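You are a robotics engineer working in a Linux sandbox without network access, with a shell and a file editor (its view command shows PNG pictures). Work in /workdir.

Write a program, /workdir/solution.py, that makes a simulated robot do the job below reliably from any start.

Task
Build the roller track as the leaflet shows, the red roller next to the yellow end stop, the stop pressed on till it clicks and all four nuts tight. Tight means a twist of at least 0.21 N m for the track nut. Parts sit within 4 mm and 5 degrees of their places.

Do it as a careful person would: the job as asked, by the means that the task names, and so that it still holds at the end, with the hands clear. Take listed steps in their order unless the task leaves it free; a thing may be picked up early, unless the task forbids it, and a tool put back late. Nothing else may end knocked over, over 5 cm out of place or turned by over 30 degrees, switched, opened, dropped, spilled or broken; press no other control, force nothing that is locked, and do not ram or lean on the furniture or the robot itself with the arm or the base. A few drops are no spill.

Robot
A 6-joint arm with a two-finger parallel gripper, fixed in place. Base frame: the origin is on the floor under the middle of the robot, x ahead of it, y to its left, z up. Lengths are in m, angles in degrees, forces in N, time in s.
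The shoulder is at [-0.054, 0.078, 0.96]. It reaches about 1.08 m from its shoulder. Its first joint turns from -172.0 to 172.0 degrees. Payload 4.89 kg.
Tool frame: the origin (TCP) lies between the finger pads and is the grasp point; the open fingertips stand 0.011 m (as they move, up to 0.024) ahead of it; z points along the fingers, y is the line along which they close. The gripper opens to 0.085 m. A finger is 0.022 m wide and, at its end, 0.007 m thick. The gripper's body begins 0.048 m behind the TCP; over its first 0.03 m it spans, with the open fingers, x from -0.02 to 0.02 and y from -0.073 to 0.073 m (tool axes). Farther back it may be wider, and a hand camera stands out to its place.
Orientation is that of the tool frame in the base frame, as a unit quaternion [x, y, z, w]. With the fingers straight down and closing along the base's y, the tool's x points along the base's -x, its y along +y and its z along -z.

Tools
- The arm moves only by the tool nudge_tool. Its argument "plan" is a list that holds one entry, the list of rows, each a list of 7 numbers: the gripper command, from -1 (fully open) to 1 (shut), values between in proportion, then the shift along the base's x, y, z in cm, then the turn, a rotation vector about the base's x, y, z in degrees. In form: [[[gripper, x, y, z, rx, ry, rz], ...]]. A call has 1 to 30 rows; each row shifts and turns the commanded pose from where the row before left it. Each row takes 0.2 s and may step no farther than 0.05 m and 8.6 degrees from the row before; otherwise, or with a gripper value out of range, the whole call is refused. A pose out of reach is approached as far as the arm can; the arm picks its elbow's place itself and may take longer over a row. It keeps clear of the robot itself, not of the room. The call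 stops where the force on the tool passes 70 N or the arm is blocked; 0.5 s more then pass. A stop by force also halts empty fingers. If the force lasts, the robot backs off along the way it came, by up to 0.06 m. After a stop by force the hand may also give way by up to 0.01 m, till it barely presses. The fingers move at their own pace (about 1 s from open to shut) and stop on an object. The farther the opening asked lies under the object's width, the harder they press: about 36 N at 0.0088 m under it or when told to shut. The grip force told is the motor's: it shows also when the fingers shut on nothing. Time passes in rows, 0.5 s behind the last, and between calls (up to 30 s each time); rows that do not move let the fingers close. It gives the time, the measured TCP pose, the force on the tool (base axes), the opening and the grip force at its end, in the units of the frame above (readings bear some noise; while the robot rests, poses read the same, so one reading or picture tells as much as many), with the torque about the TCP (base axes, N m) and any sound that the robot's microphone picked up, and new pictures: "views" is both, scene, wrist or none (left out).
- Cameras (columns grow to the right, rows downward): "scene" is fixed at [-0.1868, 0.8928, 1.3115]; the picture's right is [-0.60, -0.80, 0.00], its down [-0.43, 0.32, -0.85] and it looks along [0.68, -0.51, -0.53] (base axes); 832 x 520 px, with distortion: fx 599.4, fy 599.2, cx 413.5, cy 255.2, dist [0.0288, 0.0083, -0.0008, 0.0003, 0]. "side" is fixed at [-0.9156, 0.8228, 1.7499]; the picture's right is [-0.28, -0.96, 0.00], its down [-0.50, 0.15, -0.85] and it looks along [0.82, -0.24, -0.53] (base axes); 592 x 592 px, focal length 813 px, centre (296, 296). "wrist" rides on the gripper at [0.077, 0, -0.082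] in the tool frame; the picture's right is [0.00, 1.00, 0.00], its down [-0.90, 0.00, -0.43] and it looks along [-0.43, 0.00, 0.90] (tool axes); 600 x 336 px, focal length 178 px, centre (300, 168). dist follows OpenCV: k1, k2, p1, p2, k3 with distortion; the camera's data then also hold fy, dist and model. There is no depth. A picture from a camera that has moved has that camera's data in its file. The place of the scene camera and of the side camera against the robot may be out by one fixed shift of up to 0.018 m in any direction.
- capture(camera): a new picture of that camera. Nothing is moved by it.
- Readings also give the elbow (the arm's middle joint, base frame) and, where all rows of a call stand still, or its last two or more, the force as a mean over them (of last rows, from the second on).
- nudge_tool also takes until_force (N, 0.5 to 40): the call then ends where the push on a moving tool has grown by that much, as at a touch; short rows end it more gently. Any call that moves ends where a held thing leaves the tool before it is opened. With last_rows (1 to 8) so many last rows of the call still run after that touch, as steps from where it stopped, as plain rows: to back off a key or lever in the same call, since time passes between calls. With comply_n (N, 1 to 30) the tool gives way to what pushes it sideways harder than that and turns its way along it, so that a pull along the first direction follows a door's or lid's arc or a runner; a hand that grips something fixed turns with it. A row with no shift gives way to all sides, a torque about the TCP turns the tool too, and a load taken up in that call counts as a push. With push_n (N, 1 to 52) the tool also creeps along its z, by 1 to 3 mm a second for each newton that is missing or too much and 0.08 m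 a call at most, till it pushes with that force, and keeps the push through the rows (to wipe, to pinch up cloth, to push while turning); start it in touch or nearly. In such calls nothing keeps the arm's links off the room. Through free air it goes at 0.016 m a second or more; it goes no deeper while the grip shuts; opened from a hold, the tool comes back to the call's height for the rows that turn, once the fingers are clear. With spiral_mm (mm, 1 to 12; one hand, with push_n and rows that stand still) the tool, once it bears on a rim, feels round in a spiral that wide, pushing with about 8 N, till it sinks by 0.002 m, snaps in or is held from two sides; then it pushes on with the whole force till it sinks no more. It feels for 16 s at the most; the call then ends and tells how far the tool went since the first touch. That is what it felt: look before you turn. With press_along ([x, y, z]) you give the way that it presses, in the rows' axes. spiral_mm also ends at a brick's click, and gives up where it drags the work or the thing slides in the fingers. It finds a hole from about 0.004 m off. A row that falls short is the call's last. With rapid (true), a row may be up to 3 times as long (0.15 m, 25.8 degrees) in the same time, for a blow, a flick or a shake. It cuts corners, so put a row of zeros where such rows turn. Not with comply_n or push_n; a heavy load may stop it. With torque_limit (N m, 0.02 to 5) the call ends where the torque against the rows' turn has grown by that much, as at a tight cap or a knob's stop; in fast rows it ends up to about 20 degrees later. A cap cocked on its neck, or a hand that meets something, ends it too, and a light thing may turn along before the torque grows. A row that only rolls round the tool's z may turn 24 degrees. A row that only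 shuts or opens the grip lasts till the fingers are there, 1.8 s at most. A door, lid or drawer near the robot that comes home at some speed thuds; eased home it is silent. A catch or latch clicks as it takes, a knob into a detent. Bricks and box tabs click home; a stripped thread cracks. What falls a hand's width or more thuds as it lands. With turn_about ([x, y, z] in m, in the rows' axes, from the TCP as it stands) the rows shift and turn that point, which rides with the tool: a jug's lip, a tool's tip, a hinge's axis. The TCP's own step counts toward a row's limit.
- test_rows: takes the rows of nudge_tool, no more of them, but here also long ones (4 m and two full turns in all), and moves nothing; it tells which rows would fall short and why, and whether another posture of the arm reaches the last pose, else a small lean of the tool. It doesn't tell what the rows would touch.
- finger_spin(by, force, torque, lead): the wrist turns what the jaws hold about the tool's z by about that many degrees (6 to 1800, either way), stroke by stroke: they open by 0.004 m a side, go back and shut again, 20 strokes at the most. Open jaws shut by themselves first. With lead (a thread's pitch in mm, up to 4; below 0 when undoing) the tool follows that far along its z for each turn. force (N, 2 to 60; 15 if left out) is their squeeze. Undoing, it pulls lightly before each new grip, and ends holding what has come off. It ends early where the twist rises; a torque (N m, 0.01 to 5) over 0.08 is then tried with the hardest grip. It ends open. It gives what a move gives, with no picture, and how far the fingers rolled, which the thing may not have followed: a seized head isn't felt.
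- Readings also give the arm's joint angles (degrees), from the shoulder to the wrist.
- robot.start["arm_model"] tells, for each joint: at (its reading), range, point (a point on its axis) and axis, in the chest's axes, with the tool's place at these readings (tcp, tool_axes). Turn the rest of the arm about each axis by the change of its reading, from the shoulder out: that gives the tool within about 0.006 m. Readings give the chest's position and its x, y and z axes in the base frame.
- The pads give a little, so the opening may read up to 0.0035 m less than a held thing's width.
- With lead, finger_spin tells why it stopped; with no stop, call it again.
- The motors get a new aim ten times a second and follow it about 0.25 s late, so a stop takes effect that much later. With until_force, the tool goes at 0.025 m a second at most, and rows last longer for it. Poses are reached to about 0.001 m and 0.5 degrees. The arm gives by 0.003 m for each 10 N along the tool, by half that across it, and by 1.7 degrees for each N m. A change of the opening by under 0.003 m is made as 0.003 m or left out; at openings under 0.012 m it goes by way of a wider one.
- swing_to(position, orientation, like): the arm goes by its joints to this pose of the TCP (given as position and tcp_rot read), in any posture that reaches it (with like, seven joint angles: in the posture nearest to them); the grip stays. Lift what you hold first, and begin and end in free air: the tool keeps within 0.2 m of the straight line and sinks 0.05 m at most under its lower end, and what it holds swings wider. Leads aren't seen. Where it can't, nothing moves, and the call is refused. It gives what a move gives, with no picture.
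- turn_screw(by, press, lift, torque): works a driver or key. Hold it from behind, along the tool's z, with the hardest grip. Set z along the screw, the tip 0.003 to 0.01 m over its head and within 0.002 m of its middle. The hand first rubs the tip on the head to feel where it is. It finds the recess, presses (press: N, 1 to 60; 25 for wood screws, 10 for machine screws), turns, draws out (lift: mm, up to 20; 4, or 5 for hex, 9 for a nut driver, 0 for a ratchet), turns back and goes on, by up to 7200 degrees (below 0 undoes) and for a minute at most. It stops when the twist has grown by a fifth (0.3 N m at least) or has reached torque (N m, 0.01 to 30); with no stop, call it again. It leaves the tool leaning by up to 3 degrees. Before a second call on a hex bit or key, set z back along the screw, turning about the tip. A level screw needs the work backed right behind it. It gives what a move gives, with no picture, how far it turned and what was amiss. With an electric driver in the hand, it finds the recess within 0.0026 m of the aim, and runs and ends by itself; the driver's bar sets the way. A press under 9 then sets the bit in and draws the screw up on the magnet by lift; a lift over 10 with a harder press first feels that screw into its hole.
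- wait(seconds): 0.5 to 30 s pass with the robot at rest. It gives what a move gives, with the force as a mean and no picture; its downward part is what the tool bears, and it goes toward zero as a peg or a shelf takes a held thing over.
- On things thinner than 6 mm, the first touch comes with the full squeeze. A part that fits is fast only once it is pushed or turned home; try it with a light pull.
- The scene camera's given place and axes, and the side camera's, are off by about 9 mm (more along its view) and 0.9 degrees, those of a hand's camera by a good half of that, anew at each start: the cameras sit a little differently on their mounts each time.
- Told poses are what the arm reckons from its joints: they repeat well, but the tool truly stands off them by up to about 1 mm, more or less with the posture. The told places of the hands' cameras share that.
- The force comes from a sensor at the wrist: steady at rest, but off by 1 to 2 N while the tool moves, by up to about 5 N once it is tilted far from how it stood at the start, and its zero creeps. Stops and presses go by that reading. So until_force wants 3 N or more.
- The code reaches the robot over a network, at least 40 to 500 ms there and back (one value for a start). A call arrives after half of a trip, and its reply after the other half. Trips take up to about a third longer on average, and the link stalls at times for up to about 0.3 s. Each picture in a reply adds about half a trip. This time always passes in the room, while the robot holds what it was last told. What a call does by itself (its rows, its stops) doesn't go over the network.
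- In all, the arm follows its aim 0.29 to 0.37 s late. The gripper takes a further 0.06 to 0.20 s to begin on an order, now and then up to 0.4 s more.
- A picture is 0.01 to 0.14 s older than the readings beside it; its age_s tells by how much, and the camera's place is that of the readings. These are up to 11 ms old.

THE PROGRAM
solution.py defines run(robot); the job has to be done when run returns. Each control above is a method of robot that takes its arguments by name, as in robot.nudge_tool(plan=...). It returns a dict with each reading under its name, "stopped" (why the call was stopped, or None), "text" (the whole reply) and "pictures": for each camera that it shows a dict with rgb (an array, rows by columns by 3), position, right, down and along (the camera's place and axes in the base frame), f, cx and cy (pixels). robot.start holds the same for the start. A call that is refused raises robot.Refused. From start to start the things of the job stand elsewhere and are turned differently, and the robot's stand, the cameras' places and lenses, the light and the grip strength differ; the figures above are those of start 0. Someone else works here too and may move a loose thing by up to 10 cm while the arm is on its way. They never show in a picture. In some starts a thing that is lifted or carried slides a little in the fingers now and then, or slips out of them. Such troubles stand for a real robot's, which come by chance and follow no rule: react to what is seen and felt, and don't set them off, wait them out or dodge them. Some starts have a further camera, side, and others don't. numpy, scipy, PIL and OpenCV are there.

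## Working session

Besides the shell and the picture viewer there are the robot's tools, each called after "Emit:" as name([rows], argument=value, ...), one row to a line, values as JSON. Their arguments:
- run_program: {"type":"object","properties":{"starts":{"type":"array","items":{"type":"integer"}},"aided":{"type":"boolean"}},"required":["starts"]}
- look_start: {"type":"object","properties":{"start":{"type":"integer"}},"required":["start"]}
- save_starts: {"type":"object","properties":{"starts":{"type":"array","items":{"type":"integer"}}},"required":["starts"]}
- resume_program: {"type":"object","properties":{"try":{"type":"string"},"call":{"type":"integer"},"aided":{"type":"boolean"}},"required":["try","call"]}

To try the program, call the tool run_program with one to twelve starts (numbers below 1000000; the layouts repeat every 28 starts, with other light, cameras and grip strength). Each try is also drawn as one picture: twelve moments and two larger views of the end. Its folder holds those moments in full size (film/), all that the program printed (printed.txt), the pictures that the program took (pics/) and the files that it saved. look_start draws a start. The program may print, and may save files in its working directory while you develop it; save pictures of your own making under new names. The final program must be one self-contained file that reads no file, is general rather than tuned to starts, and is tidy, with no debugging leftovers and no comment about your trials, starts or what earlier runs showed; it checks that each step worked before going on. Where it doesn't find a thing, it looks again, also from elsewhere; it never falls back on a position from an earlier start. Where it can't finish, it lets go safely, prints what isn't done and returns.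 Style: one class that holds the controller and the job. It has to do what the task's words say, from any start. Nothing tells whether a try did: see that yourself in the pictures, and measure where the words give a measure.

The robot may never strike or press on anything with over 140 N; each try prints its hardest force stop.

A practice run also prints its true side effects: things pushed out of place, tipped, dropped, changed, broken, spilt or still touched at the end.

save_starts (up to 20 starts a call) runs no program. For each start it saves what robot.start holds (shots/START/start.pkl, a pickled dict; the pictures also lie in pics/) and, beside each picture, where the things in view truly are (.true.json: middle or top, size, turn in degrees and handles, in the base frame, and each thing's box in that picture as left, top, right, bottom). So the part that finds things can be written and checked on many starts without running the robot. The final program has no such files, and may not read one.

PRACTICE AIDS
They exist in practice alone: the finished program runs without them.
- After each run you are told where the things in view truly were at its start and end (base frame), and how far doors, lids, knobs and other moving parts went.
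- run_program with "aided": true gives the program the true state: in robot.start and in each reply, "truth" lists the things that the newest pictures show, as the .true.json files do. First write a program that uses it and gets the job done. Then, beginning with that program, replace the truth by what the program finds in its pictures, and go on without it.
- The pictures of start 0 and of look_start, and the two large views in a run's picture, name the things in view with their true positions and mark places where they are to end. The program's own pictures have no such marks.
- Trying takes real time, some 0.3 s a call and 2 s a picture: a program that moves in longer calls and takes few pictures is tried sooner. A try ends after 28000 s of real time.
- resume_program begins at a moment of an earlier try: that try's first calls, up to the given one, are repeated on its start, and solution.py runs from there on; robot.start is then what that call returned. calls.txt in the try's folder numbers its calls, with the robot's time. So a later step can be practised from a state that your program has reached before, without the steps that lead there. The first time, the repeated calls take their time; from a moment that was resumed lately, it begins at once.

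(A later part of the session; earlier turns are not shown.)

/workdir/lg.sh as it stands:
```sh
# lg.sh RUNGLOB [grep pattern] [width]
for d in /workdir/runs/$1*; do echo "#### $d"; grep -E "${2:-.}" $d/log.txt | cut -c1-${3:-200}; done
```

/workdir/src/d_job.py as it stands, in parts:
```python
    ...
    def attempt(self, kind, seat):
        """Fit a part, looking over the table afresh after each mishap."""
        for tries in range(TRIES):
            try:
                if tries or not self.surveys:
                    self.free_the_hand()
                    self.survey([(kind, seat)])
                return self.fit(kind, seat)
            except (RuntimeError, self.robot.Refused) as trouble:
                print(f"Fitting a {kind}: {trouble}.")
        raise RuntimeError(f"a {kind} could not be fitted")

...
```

```bash
cd /workdir && sh lg.sh 022 'TROUBLE|!!|survey|lower False|put_down|DONE|Error|touch [-]?[3-9]|touch [0-9][0-9]' 170 | grep -v '^14 survey' | grep -v 'stopped in row .*held thing' | grep -v 'slipped out' | sed 's/Fitting a//; s/survey [0-9]*s missing/sv/'
```

```text
#### /workdir/runs/022_start120
   !! forced drop 50 rail
56 sv [] new rail [15 -4 18 176 0 -91] tr.49
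TROUBLE 58  rail: the rail is not where it was seen. si.34
64 sv [] new  tr.59
TROUBLE 66  rail: the rail is not where it was seen. si.35[-1.8 2.4 -0.2 -0.3 0.0]
72 sv [] new  tr.57
TROUBLE 74  rail: the rail is not where it was seen. si.34[-2.7 3.3 -0.2 -0.0 -0.0]
80 sv [] new  tr.58
   !! forced drop 92 rail
   !! 92 stopped in row 19: the force on the tool passed its limit at []
94 put_down [-296.1 -174.4 10.0 -155.1 0.0 -90.0]
TROUBLE 97  rail: the rail is not where it was seen. si.31
103 sv [] new  tr.64
TROUBLE 105  rail: the rail is not where it was seen. si.33
111 sv [] new  tr.67
TROUBLE 113  rail: the rail is not where it was seen. si.31
119 sv [] new  tr.67
   !! forced drop 130 rail
   !! 130  ['heard: thud']
TROUBLE 130 Not done, as a rail could not be fitted. Still to be fitted: 1 x rail, 5 x roller, 1 x red roller, 2 x bar, 4 x nut, 1 x stop
DONE 2
#### /workdir/runs/022_start121
52 put_down [-67.9 -233.3 8.0 0.3 0.3 0.0]
65 put_down [-158.0 -226.6 8.0 -76.9 0.4 0.0]
   !! forced drop 168 roller
   !! forced drop 181 roller
187 sv [] new roller [-180 -62 16 123 0 0] tr.58
   !! forced drop 218 red roller
224 sv [] new red roller [-319 -33 29 102 0 0] tr.58
   !! forced drop 234 red roller
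240 sv [] new red roller [-260 -21 21 102 0 0] tr.57
   !! forced drop 300 bar
306 sv [] new nut [-11 -258 9 -86 0 0] bar [97 -127 38 44 -10 -2] tr.56
   !! forced drop 321 bar
TROUBLE 327  bar: the track is not where it was seen. tr.30
TROUBLE 332  bar: the track is not where it was seen. tr.33
TROUBLE 337  bar: the track is not where it was seen. tr.30
TROUBLE 342  bar: the track is not where it was seen. tr.35
TROUBLE 347  bar: the track is not where it was seen. tr.30
TROUBLE 352  bar: the track is not where it was seen. tr.35
TROUBLE 352 Not done, as a bar could not be fitted. Still to be fitted: 1 x bar, 4 x nut, 1 x stop
DONE 10
#### /workdir/runs/022_start122
   !! forced drop 23 rail
29 sv ['nut'] new rail [204 -62 16 80 0 0] tr.89
34 sv [] new nut [-188 -279 10 150 17 0] tr.89
   !! forced drop 70 stop
72 put_down [256.9 -231.7 9.0 27.3 0.1 89.9]
TROUBLE 78  rail: the fingers did not shut on the nut. si.60
84 sv [] new  tr.66
   !! forced drop 94 nut
   !! 97 stopped in row 4: the force on the tool passed its limit at  []
TROUBLE 97  rail: the arm met something on its way.
103 sv [] new nut [-22 -217 8 -172 0 0] tr.66
452 put_down [-216.5 -223.8 8.0 98.5 0.3 0.0]
458 sv [] new nut [-217 -223 8 122 0 0] tr.57
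512 put_down [295.3 -111.9 42.0 -132.1 -89.8 -78.1]
528 put_down [480.3 -207.0 31.0 -134.8 -0.0 0.1]
   !! forced drop 539 stop
545 sv [] new stop [311 -95 9 73 0 90] tr.63
558 put_down [256.5 -206.5 42.0 77.1 89.9 -71.7]
574 put_down [256.0 -207.1 31.0 58.8 0.0 -0.0]
   !! forced drop 585 stop
591 sv [] new stop [237 -148 31 64 0 0] tr.59
   !! 622  ['heard: snap']
DONE 16
#### /workdir/runs/022_start123
53 put_down [-293.5 -177.4 9.0 -31.4 -0.1 90.3]
   !! forced drop 62 nut
68 sv ['nut'] new  tr.68
73 sv [] new nut [28 -165 4 -178 37 0] tr.69
85 put_down [-231.8 -120.6 8.0 -132.3 0.2 0.0]
TROUBLE 91  rail: the fingers did not shut on the nut. si.69
97 sv ['nut'] new nut [-67 -219 9 147 0 0] tr.68
102 sv ['nut'] new  tr.70
   !! forced drop 165 roller
171 sv ['nut'] new roller [-168 -35 16 86 0 0] tr.69
176 sv [] new nut [-79 -128 28 84 73 0] tr.69
TROUBLE 176  roller: the gripper can't get at the nut.
181 sv ['nut'] new  tr.74
186 sv [] new nut [-75 -128 30 78 69 0] tr.74
TROUBLE 186  roller: the gripper can't get at the nut.
191 sv ['nut'] new  tr.68
196 sv [] new nut [-75 -126 37 173 22 0] tr.67
TROUBLE 200  roller: the nut is not where it was seen. si.31[0.5 0.4 -0.0 4.7 -6.9] si.40[-0.1 1.3 -0.0 -11.2 6.1] si.28[-0.2 6.5 0.0 -9.5 4.6]
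206 sv ['nut'] new  tr.70
211 sv ['nut'] new  tr.70
   !! forced drop 228 roller
   !! forced drop 263 roller
269 sv ['nut'] new roller [28 -68 33 87 0 0] tr.66
274 sv [] new nut [43 -38 17 167 21 0] tr.72
TROUBLE 277  roller: the gripper can't get at the nut.
282 sv ['nut'] new  tr.63
287 sv [] new nut [51 -134 32 81 67 0] tr.64
TROUBLE 289  roller: the nut is not where it was seen. si.29[-0.9 8.1 0.0 -2.7 9.3]
295 sv ['nut'] new  tr.71
300 sv [] new nut [41 -98 14 -17 24 0] tr.72
TROUBLE 300  roller: the gripper can't get at the nut.
305 sv ['nut'] new  tr.66
310 sv ['nut'] new  tr.67
401 lower False [-0.2 -88.7 52.4 -0.6 4.0 0.3] [-3.1 -0.5 -0.9] ch.69[-0.1 -0.4 0.7 -0.4 2.6] ch.73
411 lower False [-0.2 -87.5 54.9 1.0 -2.8 -0.4] [-2.9 3.2 -0.8] ch.55 ch.56[1.8 -0.5 -0.1 0.0 -2.2]
421 lower False [1.6 -87.9 62.4 -0.2 0.0 -0.2] [-2.6 0.2 -0.7] ch.71 ch.74
432 lower False [-0.8 -88.5 62.2 0.3 -0.1 -0.2] [-2.4 -0.0 -0.5] ch.79 ch.78
TROUBLE 433  bar: the bar does not go in.
441 put_down [417.8 34.5 15.3 72.8 -0.1 0.1]
447 sv ['nut'] new  tr.61[-5.9 -3.6 0.4 -0.1 -0.0]
452 sv ['nut'] new  tr.60
   !! forced drop 460 bar
466 sv ['nut'] new bar [430 -34 4 72 0 -1] tr.57
471 sv ['nut'] new  tr.57
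TROUBLE 475  bar: something is in the way to the bar. si.71
481 sv ['nut'] new  tr.66
486 sv ['nut'] new  tr.66
516 touch 4.9
TROUBLE 581  nut: the nut is not on its stud.
587 sv ['nut'] new nut [-221 24 8 -179 3 0] tr.57
592 sv ['nut'] new  tr.58
TROUBLE 608  nut: the nut is not on its stud.
614 sv ['nut'] new  tr.63
619 sv ['nut'] new  tr.63
TROUBLE 659  nut: no loose nut is in sight.
665 sv ['nut'] new  tr.58
670 sv ['nut'] new nut [140 -94 17 -41 35 0] tr.58
TROUBLE 672  nut: the nut is not where it was seen. si.28[-0.3 2.0 -0.0 2.6 -6.2]
678 sv ['nut'] new  tr.63
683 sv ['nut'] new  tr.63
TROUBLE 683  nut: no loose nut is in sight.
688 sv ['nut'] new  tr.58
693 sv ['nut'] new  tr.58
TROUBLE 693  nut: no loose nut is in sight.
698 sv ['nut'] new  tr.64
703 sv ['nut'] new  tr.64
TROUBLE 703  nut: no loose nut is in sight.
708 sv ['nut'] new  tr.63
713 sv ['nut'] new nut [141 -94 14 -46 24 0] tr.63
TROUBLE 718  nut: the fingers did not shut on the nut. si.38[-2.5 0.6 0.0 0.6 1.8]
725 sv ['nut'] new  tr.63
730 sv ['nut'] new  tr.64
TROUBLE 730  nut: no loose nut is in sight.
735 sv ['nut'] new nut [144 -48 27 -133 21 0] tr.59
740 sv ['nut'] new  tr.59
TROUBLE 740  nut: no loose nut is in sight.
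TROUBLE 740 Not done, as a nut could not be fitted. Still to be fitted: 2 x nut, 1 x stop
DONE 13
#### /workdir/runs/022_start124
   !! forced drop 51 nut
53 put_down [-235.9 -199.5 8.0 -73.7 0.1 0.0]
TROUBLE 55  rail: the arm met something on its way.
61 sv ['nut'] new  tr.70
66 sv ['nut'] new  tr.71
78 put_down [-8.0 -255.9 8.0 94.0 0.3 0.0]
TROUBLE 89  rail: the rail is not where it was seen. si.00[2.7 2.7 0.0 0.0 -0.0]
95 sv ['nut'] new rail [222 -122 15 90 0 0] tr.75
100 sv ['nut'] new  tr.77
   !! forced drop 115 rail
121 sv ['nut'] new rail [-9 24 24 6 0 0] tr.58
126 sv ['nut'] new  tr.70
   !! forced drop 160 roller
166 sv [] new roller [-64 -71 33 96 0 0] nut [-30 -134 35 89 75 0] tr.72
TROUBLE 171  roller: the nut is not where it was seen. si.30[-0.4 -2.1 -0.0 6.2 1.7]
177 sv [] new  tr.72
TROUBLE 181  roller: the nut is not where it was seen. si.35[2.6 -1.3 -0.0 -6.1 2.9] si.26[9.9 -8.0 0.0 -0.7 -0.9]
187 sv [] new  tr.72
TROUBLE 195  roller: the fingers did not shut on the nut. si.63[-4.9 3.9 0.0 -3.1 1.4] si.56[-3.9 -0.1 -0.0 -1.3 7.3] si.52[-2.8 1.4 0.0 6.2 0.2]
201 sv [] new nut [-37 -134 33 96 81 0] tr.70[-0.7 2.2 0.3 -0.6 -0.0]
217 sv ['nut'] new  tr.72
222 sv ['nut'] new  tr.71
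   !! forced drop 256 roller
   !! forced drop 268 roller
   !! 268  ['heard: thud']
274 sv ['nut'] new roller [-109 179 17 176 1 0] tr.67
279 sv ['nut'] new  tr.67
TROUBLE 279  roller: the gripper can't get at the roller.
284 sv ['nut'] new roller [223 209 62 70 -39 0] tr.66
289 sv ['roller', 'nut'] new  tr.67
TROUBLE 289  roller: no loose roller is in sight.
294 sv ['nut'] new roller [-108 179 17 176 1 0] tr.69
299 sv ['nut'] new roller [224 232 28 79 -13 0] tr.71
TROUBLE 299  roller: the gripper can't get at the roller.
304 sv ['nut'] new roller [221 208 63 72 -44 0] tr.65
309 sv [] new roller [223 212 53 77 -26 0] nut [44 3 32 98 88 0] tr.65
TROUBLE 311  roller: the nut is not where it was seen. si.28[8.1 -1.6 0.1 3.2 -4.4]
317 sv ['roller'] new nut [40 -87 16 133 34 0] tr.68
322 sv ['roller', 'nut'] new  tr.69
TROUBLE 322  roller: no loose roller is in sight.
327 sv ['roller', 'nut'] new  tr.65
332 sv ['roller', 'nut'] new  tr.65
TROUBLE 332  roller: no loose roller is in sight.
337 sv ['nut'] new roller [-108 179 16 177 0 0] tr.70
342 sv ['nut'] new roller [223 225 27 78 -7 0] tr.71
TROUBLE 342  roller: the gripper can't get at the roller.
TROUBLE 342 Not done, as a roller could not be fitted. Still to be fitted: 1 x roller, 1 x red roller, 2 x bar, 4 x nut, 1 x stop
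DONE 7
#### /workdir/runs/022_start125
   !! forced drop 60 rail
66 sv [] new roller [-424 43 21 72 0 0] rail [-6 74 24 -178 0 0] tr.55
   !! forced drop 81 roller
87 sv [] new roller [106 -12 34 -88 0 0] tr.73
TROUBLE 153  roller: the roller is not where it was seen. si.49[3.9 1.5 0.1 -0.4 0.0] si.46[2.6 1.2 0.1 0.0 -0.0] si.45
159 sv [] new roller [-465 55 21 73 0 0] tr.68
   !! forced drop 175 roller
181 sv [] new roller [-67 -18 33 -88 0 0] tr.60
   !! forced drop 246 bar
252 sv [] new bar [0 -102 42 -178 0 0] tr.39
TROUBLE 311  nut: the fingers did not shut on the nut. si.71
317 sv [] new nut [-27 -241 9 -55 0 0] tr.60[-1.3 2.7 0.2 -1.4 0.0]
   !! forced drop 326 nut
332 sv [] new nut [136 -104 59 -24 1 0] tr.65
   !! 420 stopped in row 3: it sank and bears again, or is held from t []
466 put_down [272.2 -200.8 42.0 23.1 89.7 -132.3]
482 put_down [272.5 -191.5 31.0 66.0 0.0 -0.1]
   !! 512  ['heard: snap']
DONE 16
```

```bash
cd /workdir && wc -l src/*.py && cat mk.sh && cat dev/tail.py && cat src/a_model.py
```

```text
  252 src/a_model.py
  451 src/b_vision.py
  247 src/c_arm.py
  659 src/d_job.py
 1609 total
# mk.sh [RUN CALL [recover]]
cd /workdir; cat src/a_model.py src/b_vision.py src/c_arm.py src/d_job.py dev/tail.py > solution.py
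if [ -n "$1" ]; then python - "$@" <<'PY'
import sys,pickle,glob,zlib,base64
d=glob.glob('runs/'+sys.argv[1]+'*')[0];n=int(sys.argv[2]);b=pickle.load(open(d+'/states.pkl','rb'))[n]
s=open('solution.py').read().replace('#RESUME#',f"import zlib, base64\nRESUME = ({n}, zlib.decompress(base64.b64decode({base64.b64encode(zlib.compress(b))!r})), {len(sys.argv)>3})")
open('solution.py','w').write(s);print(d)
PY
fi
sed -i "s/^#OPTIONS#/$OPT/" solution.py; python -m py_compile solution.py && wc -l solution.py


import pickle, time, traceback, sys
np.set_printoptions(suppress=True, linewidth=220)
LOG = open("log.txt", "w")
DROP, ONLY, CAP = 0, None, 1100
#OPTIONS#
def flat(a): return ' '.join(map(flat, a)) if isinstance(a, tuple) else str(a.tolist()).replace(', ', ' ') if isinstance(a, np.ndarray) else str(a)
def log(*a): print(flat(a), file=LOG, flush=True)
def show(T): return np.r_[T[:3, 3], Rotation.from_matrix(T[:3, :3]).as_euler("ZYX", degrees=True)].round(1)
class Spy:
    def __init__(s, robot): s.r = robot; s.start = robot.start; s.Refused = robot.Refused; s.n = 0; s.last = robot.start; s.cap = CAP; s.held = None; s.rng = np.random.default_rng(int(abs(robot.start['pictures']['wrist']['rgb'].sum())) if robot.start.get('pictures') else 0)
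    def __getattr__(s, name):
        def call(**k):
            if s.n > s.cap: raise KeyError('call cap')
            j = G['j']
            if j.held is not None and j.held is not s.held:
                s.held = j.held; s.fuse = int(s.rng.uniform(3, 45)) if s.rng.random() < DROP else 1e9
            if j.held is not None and name == 'nudge_tool' and DROP:
                rows = k['plan'][0]; s.fuse -= len(rows)
                if s.fuse < 0:
                    at = max(0, len(rows) + int(s.fuse)); g = 1 - (j.width + 14) / 42.5; s.fuse = 1e9; log('   !! forced drop', s.n + 1, j.held.kind)
                    k = dict(plan=[rows[:at][:23] + [[g, *r[1:]] for r in rows[at:at + 2]] + [[g] + [0] * 6] * 3 + [[1] + [0] * 6]], **({'views': 'wrist'} if 'views' in k else {}))
            s.n += 1; s.last = r = getattr(s.r, name)(**k)
            extra = [l for l in r['text'].split('\n') if l.startswith('heard') or 'out of reach' in l]
            if extra or (r['stopped'] and 'until_force' not in k and 'torque_limit' not in k and name != 'finger_spin'): log('   !!', s.n, (r['stopped'] or '')[:60], extra)
            return r
        return call
G = {}
FITS, SURV, STATES = [], [], {}
_solve_mount, _best, _register, _print, _make_view = solve_mount, best_fit, register, print, make_view
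def make_view(picture, mount, gain, tool=None, opening=85):
    v = _make_view(picture, mount, gain, tool, opening); v.info = dict(n=G['spy'].n, told=v.told, mount=mount, gain=gain, tool=tool, width=opening, truth=G['spy'].last.get('truth'))
    return v
def solve_mount(shots, bed):
    out = _solve_mount(shots, bed)
    log("mount", show(out[0]), "bed", show(out[1]), "miss", round(out[2], 3), len(shots))
    return out
def noted(plain):
    def wrapped(views, parts, frame, spread, others=()):
        fit = plain(views, parts, frame, spread, others)
        who = sys._getframe(1).f_code.co_name
        if who in ("track", "sight", "check_hold", "confirm", "inspect"):
            d = show(inv(frame) @ fit.motion @ frame)[:5]
            G.setdefault('q', []).append(f"{who[:2]}{fit.quality:.2f}".replace('0.', '.') + (flat(d) if abs(d).max() > 1.4 else ''))
            FITS.append(dict(n=G['spy'].n, who=who, parts=[(k, p.copy()) for k, p in parts], frame=frame, spread=spread, others=[(k, p.copy()) for k, p in others], motion=fit.motion, quality=fit.quality, views=[{**v.info, 'truth': None} for v in views]))
        return fit
    return wrapped
register, best_fit = noted(register), noted(best_fit)
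def print(*a, **k):
    if k: return _print(*a, **k)
    log("TROUBLE", G['spy'].n, *a, *G.pop('q', ''))
    if a[0].startswith('Not done'): _print(*a)
def trace(name, after=None):
    plain = getattr(RollerTrack, name)
    def wrapped(self, *a, **k):
        out = plain(self, *a, **k)
        log(f"{G['spy'].n} {name}", after(self, out, *a) if after else '', *G.pop('q', ''))
        return out
    setattr(RollerTrack, name, wrapped)
def rel(j): return show(inv(j.bed) @ j.tool @ j.held.grip) if j.held else ''
def state(j): return pickle.dumps({k: v for k, v in vars(j).items() if k not in ('robot', 'reply', 'room', 'find_bed', 'calibrate')})
_stock = RollerTrack.take_stock
def stock(self, views, frames, seats):
    SURV.append(dict(n=G['spy'].n, state=state(self), views=[v.info for v in views], frames=frames, seats=seats)); old = [p[:3, 3].copy() for k, p in self.loose]; t = time.time()
    _stock(self, views, frames, seats)
    new = [(k, show(inv(self.table) @ p).round().astype(int)) for k, p in self.loose if not any(norm(p[:3, 3] - o) < 4 for o in old)]
    log(f"{G['spy'].n} survey {time.time() - t:.0f}s missing", [k for k in HANDLING if self.missing(k)], 'new', tuple(new), *G.pop('q', ''))
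RollerTrack.take_stock = stock
trace('pull_bed', lambda j, o, *a: (a[0].round(), show(j.bed)[:4]))
trace('take', lambda j, o, *a: (j.held.kind, round(j.width, 1), j.reply['grasp_force'], round(j.held.opening), show(DOWN @ j.held.grip)))
trace('settle', lambda j, o, *a: (rel(j),))
trace('lower', lambda j, o, *a: (o, rel(j), j.force.round(1)))
trace('put_down', lambda j, o, *a: show(inv(j.table) @ o[1]))
trace('confirm', lambda j, o, *a: (a[0], j.reply['time']))
trace('tighten', lambda j, o, *a: j.reply['time'])
trace('find_holes', lambda j, o, *a: show(inv(j.table) @ a[0][1]))
trace('press', lambda j, o, *a: (j.force.round(1), show(inv(j.bed) @ j.tool)[:3]))
trace('touch', lambda j, o, *a: round(o, 1))
def saving(name):
    plain = getattr(RollerTrack, name)
    def wrapped(self, *a):
        STATES[G['spy'].n] = pickle.dumps({k: v for k, v in vars(self).items() if k not in ('robot', 'reply', 'find_bed', 'calibrate')})
        log(f"== {G['spy'].n} {name}", a[0] if a else '', self.reply['time'])
        return plain(self, *a)
    setattr(RollerTrack, name, wrapped)
saving('attempt'); saving('free_the_hand')
_steps = RollerTrack.steps
RollerTrack.steps = lambda self: ([_steps(self)[i] for i in ONLY] if ONLY else _steps(self))[len(self.built) - 1:]
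RESUME = None
#RESUME#
def run(robot):
    G['spy'] = spy = Spy(robot)
    if RESUME:
        G['j'] = j = RollerTrack.__new__(RollerTrack); vars(j).update(pickle.loads(RESUME[1])); j.robot = spy; j.read(robot.start); spy.n = RESUME[0]; spy.cap += spy.n
        j.find_bed = j.calibrate = lambda: None; vars(j).setdefault('clicked', False)
        if RESUME[2]: j.surveys = 0
    else:
        G['j'] = j = RollerTrack(spy)
    try:
        j.build(); log("DONE", len(j.built))
    except Exception:
        log(traceback.format_exc()); _print("FAILED", traceback.format_exc().splitlines()[-1])
    for name, what in (('states', STATES), ('fits', FITS), ('surv', SURV)): pickle.dump(what, open(name + '.pkl', 'wb'))
"""Build the roller track: rails, rollers, keeper bars, nuts and end stop.

Lengths are in mm and angles in degrees. A pose is a 4 x 4 matrix in the base frame. The bed's
frame lies on the table under its middle, x along the arrow. A part's frame lies in its middle,
x along its length and z up as it is built in; the fingers close along its y.
"""
from contextlib import suppress
from itertools import product
from types import SimpleNamespace

import cv2
import numpy as np
from numpy.linalg import inv, norm
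from scipy.optimize import least_squares
from scipy.spatial.transform import Rotation

X, Y, Z = np.eye(3)
DOWN = np.diag([-1.0, 1.0, -1.0, 1.0])
COLOURS = ("grey", "yellow", "blue", "red", "white", "steel", "black")
BED_RGB = np.array([112.0, 114.0, 128.0])
ARROW = np.array([(-60, -8), (18, -8), (18, -23), (61, 0), (18, 23), (18, 8), (-60, 8)], float)
STUD_X, STUD_Y, STUD_TOP = 136, 88, 58
PEG_X, PEG_Y, PEG_TOP = 141, 26, 30
TRIES = 8
FLIP = 55
SLOTS = 43 * (np.arange(6) - 2.5)


def pose(point=(0, 0, 0), yaw=0, pitch=0, roll=0):
    matrix = np.eye(4)
    matrix[:3, :3] = Rotation.from_euler("ZYX", [yaw, pitch, roll], degrees=True).as_matrix()
    matrix[:3, 3] = point
    return matrix


def twist(step):
    """The pose made of a shift and a rotation vector."""
    matrix = np.eye(4)
    matrix[:3, :3] = Rotation.from_rotvec(step[3:], degrees=True).as_matrix()
    matrix[:3, 3] = step[:3]
    return matrix


def apply(matrix, points):
    return np.asarray(points, float) @ matrix[:3, :3].T + matrix[:3, 3]


def turn_between(start, end):
    return Rotation.from_matrix(end[:3, :3] @ start[:3, :3].T).as_rotvec(degrees=True)


def blend(start, end, share):
    place = twist(np.r_[0, 0, 0, share * turn_between(start, end)]) @ start
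    place[:3, 3] = (start + share * (end - start))[:3, 3]
    return place


def bearing(vector):
    return np.degrees(np.arctan2(vector[1], vector[0]))


def toward(angle):
    return np.array([np.cos(np.radians(angle)), np.sin(np.radians(angle)), 0.0])


def wrap(angle):
    return (angle + 180) % 360 - 180


def ramp(value, zero, one):
    return np.clip((value - zero) / (one - zero), 0, 1)


def fingertip(opening):
    """How far the fingertips stand ahead of the TCP; they swing on 57 mm links."""
    return np.sqrt(57.15 ** 2 - (opening / 2 - 5.7) ** 2) - 32.7


def corners(low, high):
    return np.array(list(product(*zip(low, high))), float)


def edge_rows(points, first, second, first_width, second_width, colour):
    """Points on an edge, each with the normals and the widths of the two faces that meet there."""
    rows = np.zeros((len(points), 12))
    rows[:, :3], rows[:, 3:6], rows[:, 6:9] = points, first, second
    rows[:, 9:] = first_width, second_width, COLOURS.index(colour)
    return rows


def line_edge(start, end, *faces):
    count = int(max(4, norm(np.subtract(end, start)) / 7))
    return edge_rows(np.linspace(start, end, count + 2)[1:-1], *faces)


def ring_edge(centre, axis, radius, depth, colour, hole=False):
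    angles = np.linspace(0, 2 * np.pi, 12 if hole else 24, endpoint=False)[:, None]
    radial = np.cos(angles) * Y + np.sin(angles) * np.cross(axis, Y)
    return edge_rows(centre + radius * radial, axis, -radial if hole else radial,
                     6 if hole else radius, depth, colour)


def box_edges(size, colour, centre=(0, 0, 0)):
    axes, rows = np.eye(3), []
    for k, a, b in product(range(3), (-1, 1), (-1, 1)):
        i, j = (k + 1) % 3, (k + 2) % 3
        middle = centre + (a * axes[i] + b * axes[j]) * size / 2
        half = axes[k] * size / 2
        rows.append(line_edge(middle - half, middle + half, a * axes[i], b * axes[j],
                              size[j], size[i], colour))
    return np.vstack(rows)


def make_shapes():
    """For each kind of part: its size, colour and edges, its axis if it is round, and the
    ways it can rest, each as the height of its middle, its pitch and its roll."""
    shapes = {}

    def add(kind, size, colour, edges, rests, axis=None):
        shapes[kind] = SimpleNamespace(size=np.array(size, float), colour=colour,
                                       edges=np.vstack(edges), rests=rests, axis=axis)

    def holes(height, colour):
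        return [ring_edge((x, 0, height), Z, 3.6, 0, colour, True) for x in (-STUD_X, STUD_X)]

    arrow = []
    for start, end in zip(ARROW, np.roll(ARROW, -1, axis=0)):
        outward = toward(bearing(end - start) - 90)
        arrow.append(line_edge([*start, 8], [*end, 8], Z, outward, 16, 0, "yellow"))
    add("bed", (310, 200, 16), "grey", [box_edges((310, 200, 8), "grey", 4 * Z), *arrow], [])

    rail = box_edges((300, 20, 30), "blue")
    in_slot = (abs(rail[:, :1] - SLOTS).min(axis=1) < 8) & (rail[:, 2] > 14)
    lips = []
    for x, side in product(SLOTS, (X, -X)):
        lip, foot = x * X + 6.5 * side + 15 * Z, x * X + 4.5 * side + 13 * Z
        lips += [line_edge(lip - 10 * Y, lip + 10 * Y, side + 0.2 * Z, -side, 30, 0, "blue"),
                 line_edge(foot - 10 * Y, foot + 10 * Y, -side, Z, 8, 0, "blue")]
    add("rail", (300, 20, 30), "blue", [rail[~in_slot], *lips, *holes(15, "blue")],
        [(15, 0, 0), (10, 0, 90), (10, 0, -90)])
    add("bar", (300, 20, 6), "steel", [box_edges((300, 20, 6), "steel"), *holes(3, "steel")],
        [(15, 0, 0)])
    for kind, colour in (("roller", "white"), ("red roller", "red")):
        ends = [ring_edge(77 * axis, axis, 12.5, 154, colour) for axis in (X, -X)]
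        add(kind, (154, 28, 28), colour, ends, [(20, 0, 0)], X)
    faces = [ring_edge(8 * axis, axis, radius, depth, "black", not depth)
             for axis in (Z, -Z) for radius, depth in ((13.7, 16), (3.5, 0))]
    add("nut", (27.6, 27.6, 16), "black", faces, [(8, 0, 0), (13.5, 90, 0)], Z)
    add("stop", (84, 18, 62), "yellow", [box_edges((84, 18, 62), "yellow")],
        [(9, 0, 90), (42, 90, 0), (31, 0, 0)])
    shapes["pin"] = SimpleNamespace(size=np.array([8.0, 8.0, 60.0]), axis=Z)
    return shapes


SHAPES = make_shapes()
STUDS = list(product((-STUD_X, STUD_X), (-STUD_Y, STUD_Y)))
PINS = ([pose((x, y, STUD_TOP - 30)) for x, y in STUDS]
        + [pose((PEG_X, y, PEG_TOP - 30)) for y in (-PEG_Y, PEG_Y)])

# For each kind of part: how many there are; how far under its top and how far from its middle the
# fingertips may take it; and how high over its seat it meets the track, can catch on a stud's
# tip or shoulder, and may be let go.
HANDLING = {
    kind: SimpleNamespace(count=count, depths=depths, offsets=offsets,
                          entry=entry, catches=catches, slack=slack)
    for kind, count, depths, offsets, entry, catches, slack in (
        ("rail", 2, (18, 12), (0, 25, 50), 50, (50, 37), 4),
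        ("roller", 5, (22, 18), (0, 20, 40), 20, (), 4),
        ("red roller", 1, (22, 18), (0, 20, 40), 20, (), 4),
        ("bar", 2, (9.5, 6), (43, 0, 86), 20, (20, 7), 13),
        ("nut", 4, (11, 8), (0,), 14, (), 10),
        ("stop", 1, (19, 12), (0, 18), 22, (22,), 6))}


def distances(points, parts):
    """How far each point is from the nearest of parts, given as (kind, pose); below 0 inside."""
    least = np.full(len(points), np.inf)
    for kind, place in parts:
        shape, local = SHAPES[kind], abs(apply(inv(place), points))
        over = local - shape.size / 2
        if shape.axis is not None:
            radial = norm(local * (1 - shape.axis), axis=1) - shape.size[1] / 2
            over = np.c_[over @ shape.axis, radial]
        least = np.minimum(least, norm(over.clip(0), axis=1) + over.max(1).clip(max=0))
    return least


def gap(points, parts):
    return distances(points, parts).min()


def lattice(box, count):
    """Points on the lines between a box's corners."""
    first, second = np.triu_indices(len(box), 1)
    return np.linspace(box[first], box[second], count).reshape(-1, 3)


def bulk(kind, place):
    half = SHAPES[kind].size / 2
    return apply(place, lattice(corners(-half, half), 12))


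def footing(kind, place):
    """A part's frame as it lies, with z upward and y the way to grip it; and its size in those axes."""
    shape, up = SHAPES[kind], np.argmax(abs(place[2, :3]))
    along, across = sorted({0, 1, 2} - {up},
                           key=lambda axis: -shape.size[axis] if shape.axis is None else axis == 1)
    frame = place.copy()
    frame[:3, 0], frame[:3, 2] = place[:3, along], place[:3, up] * np.sign(place[2, up])
    frame[:3, 1] = np.cross(frame[:3, 2], frame[:3, 0])
    return frame, shape.size[[along, across, up]]


def unrolled(kind, place):
    """The pose of a round part, turned about its axis till its y lies level."""
    axis = SHAPES[kind].axis
    if axis is None:
        return place
    x, y, z = place[:3, :3] @ axis
    pitch = np.arctan2(-z, np.hypot(x, y)) if axis[0] else np.arctan2(np.hypot(x, y), z)
    return pose(place[:3, 3], bearing((x, y)), np.degrees(pitch))


def clashes(kind, place, others):
    """Whether a part would stick deep in the other parts."""
    half = SHAPES[kind].size / 2
    core = half - half.min()
    return gap(apply(place, lattice(corners(-core, core), 20)), others) < half.min() - 5


def squared(place, axis):
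    """The pose, turned about its own origin till its nearest axis lies along the given one."""
    shares = axis @ place[:3, :3]
    nearest = np.argmax(abs(shares))
    turn = np.cross(place[:3, nearest] * np.sign(shares[nearest]), axis)
    turn *= np.degrees(np.arcsin(min(norm(turn), 1))) / (norm(turn) + 1e-12)
    result = twist(np.r_[0, 0, 0, turn]) @ place
    result[:3, 3] = place[:3, 3]
    return result


def centred(kind, grip):
    """A part's pose in the tool frame, as the flat fingers force it to be."""
    axis = SHAPES[kind].axis
    if axis is None:
        result = squared(grip, Y)
    else:
        x, _, z = grip[:3, :3] @ axis
        pitch = bearing((x, -z) if axis[0] else (z, x))
        result = pose(grip[:3, 3], 0, 180 + wrap(2 * pitch) / 2)
    result[1, 3] = 0
    return result
```

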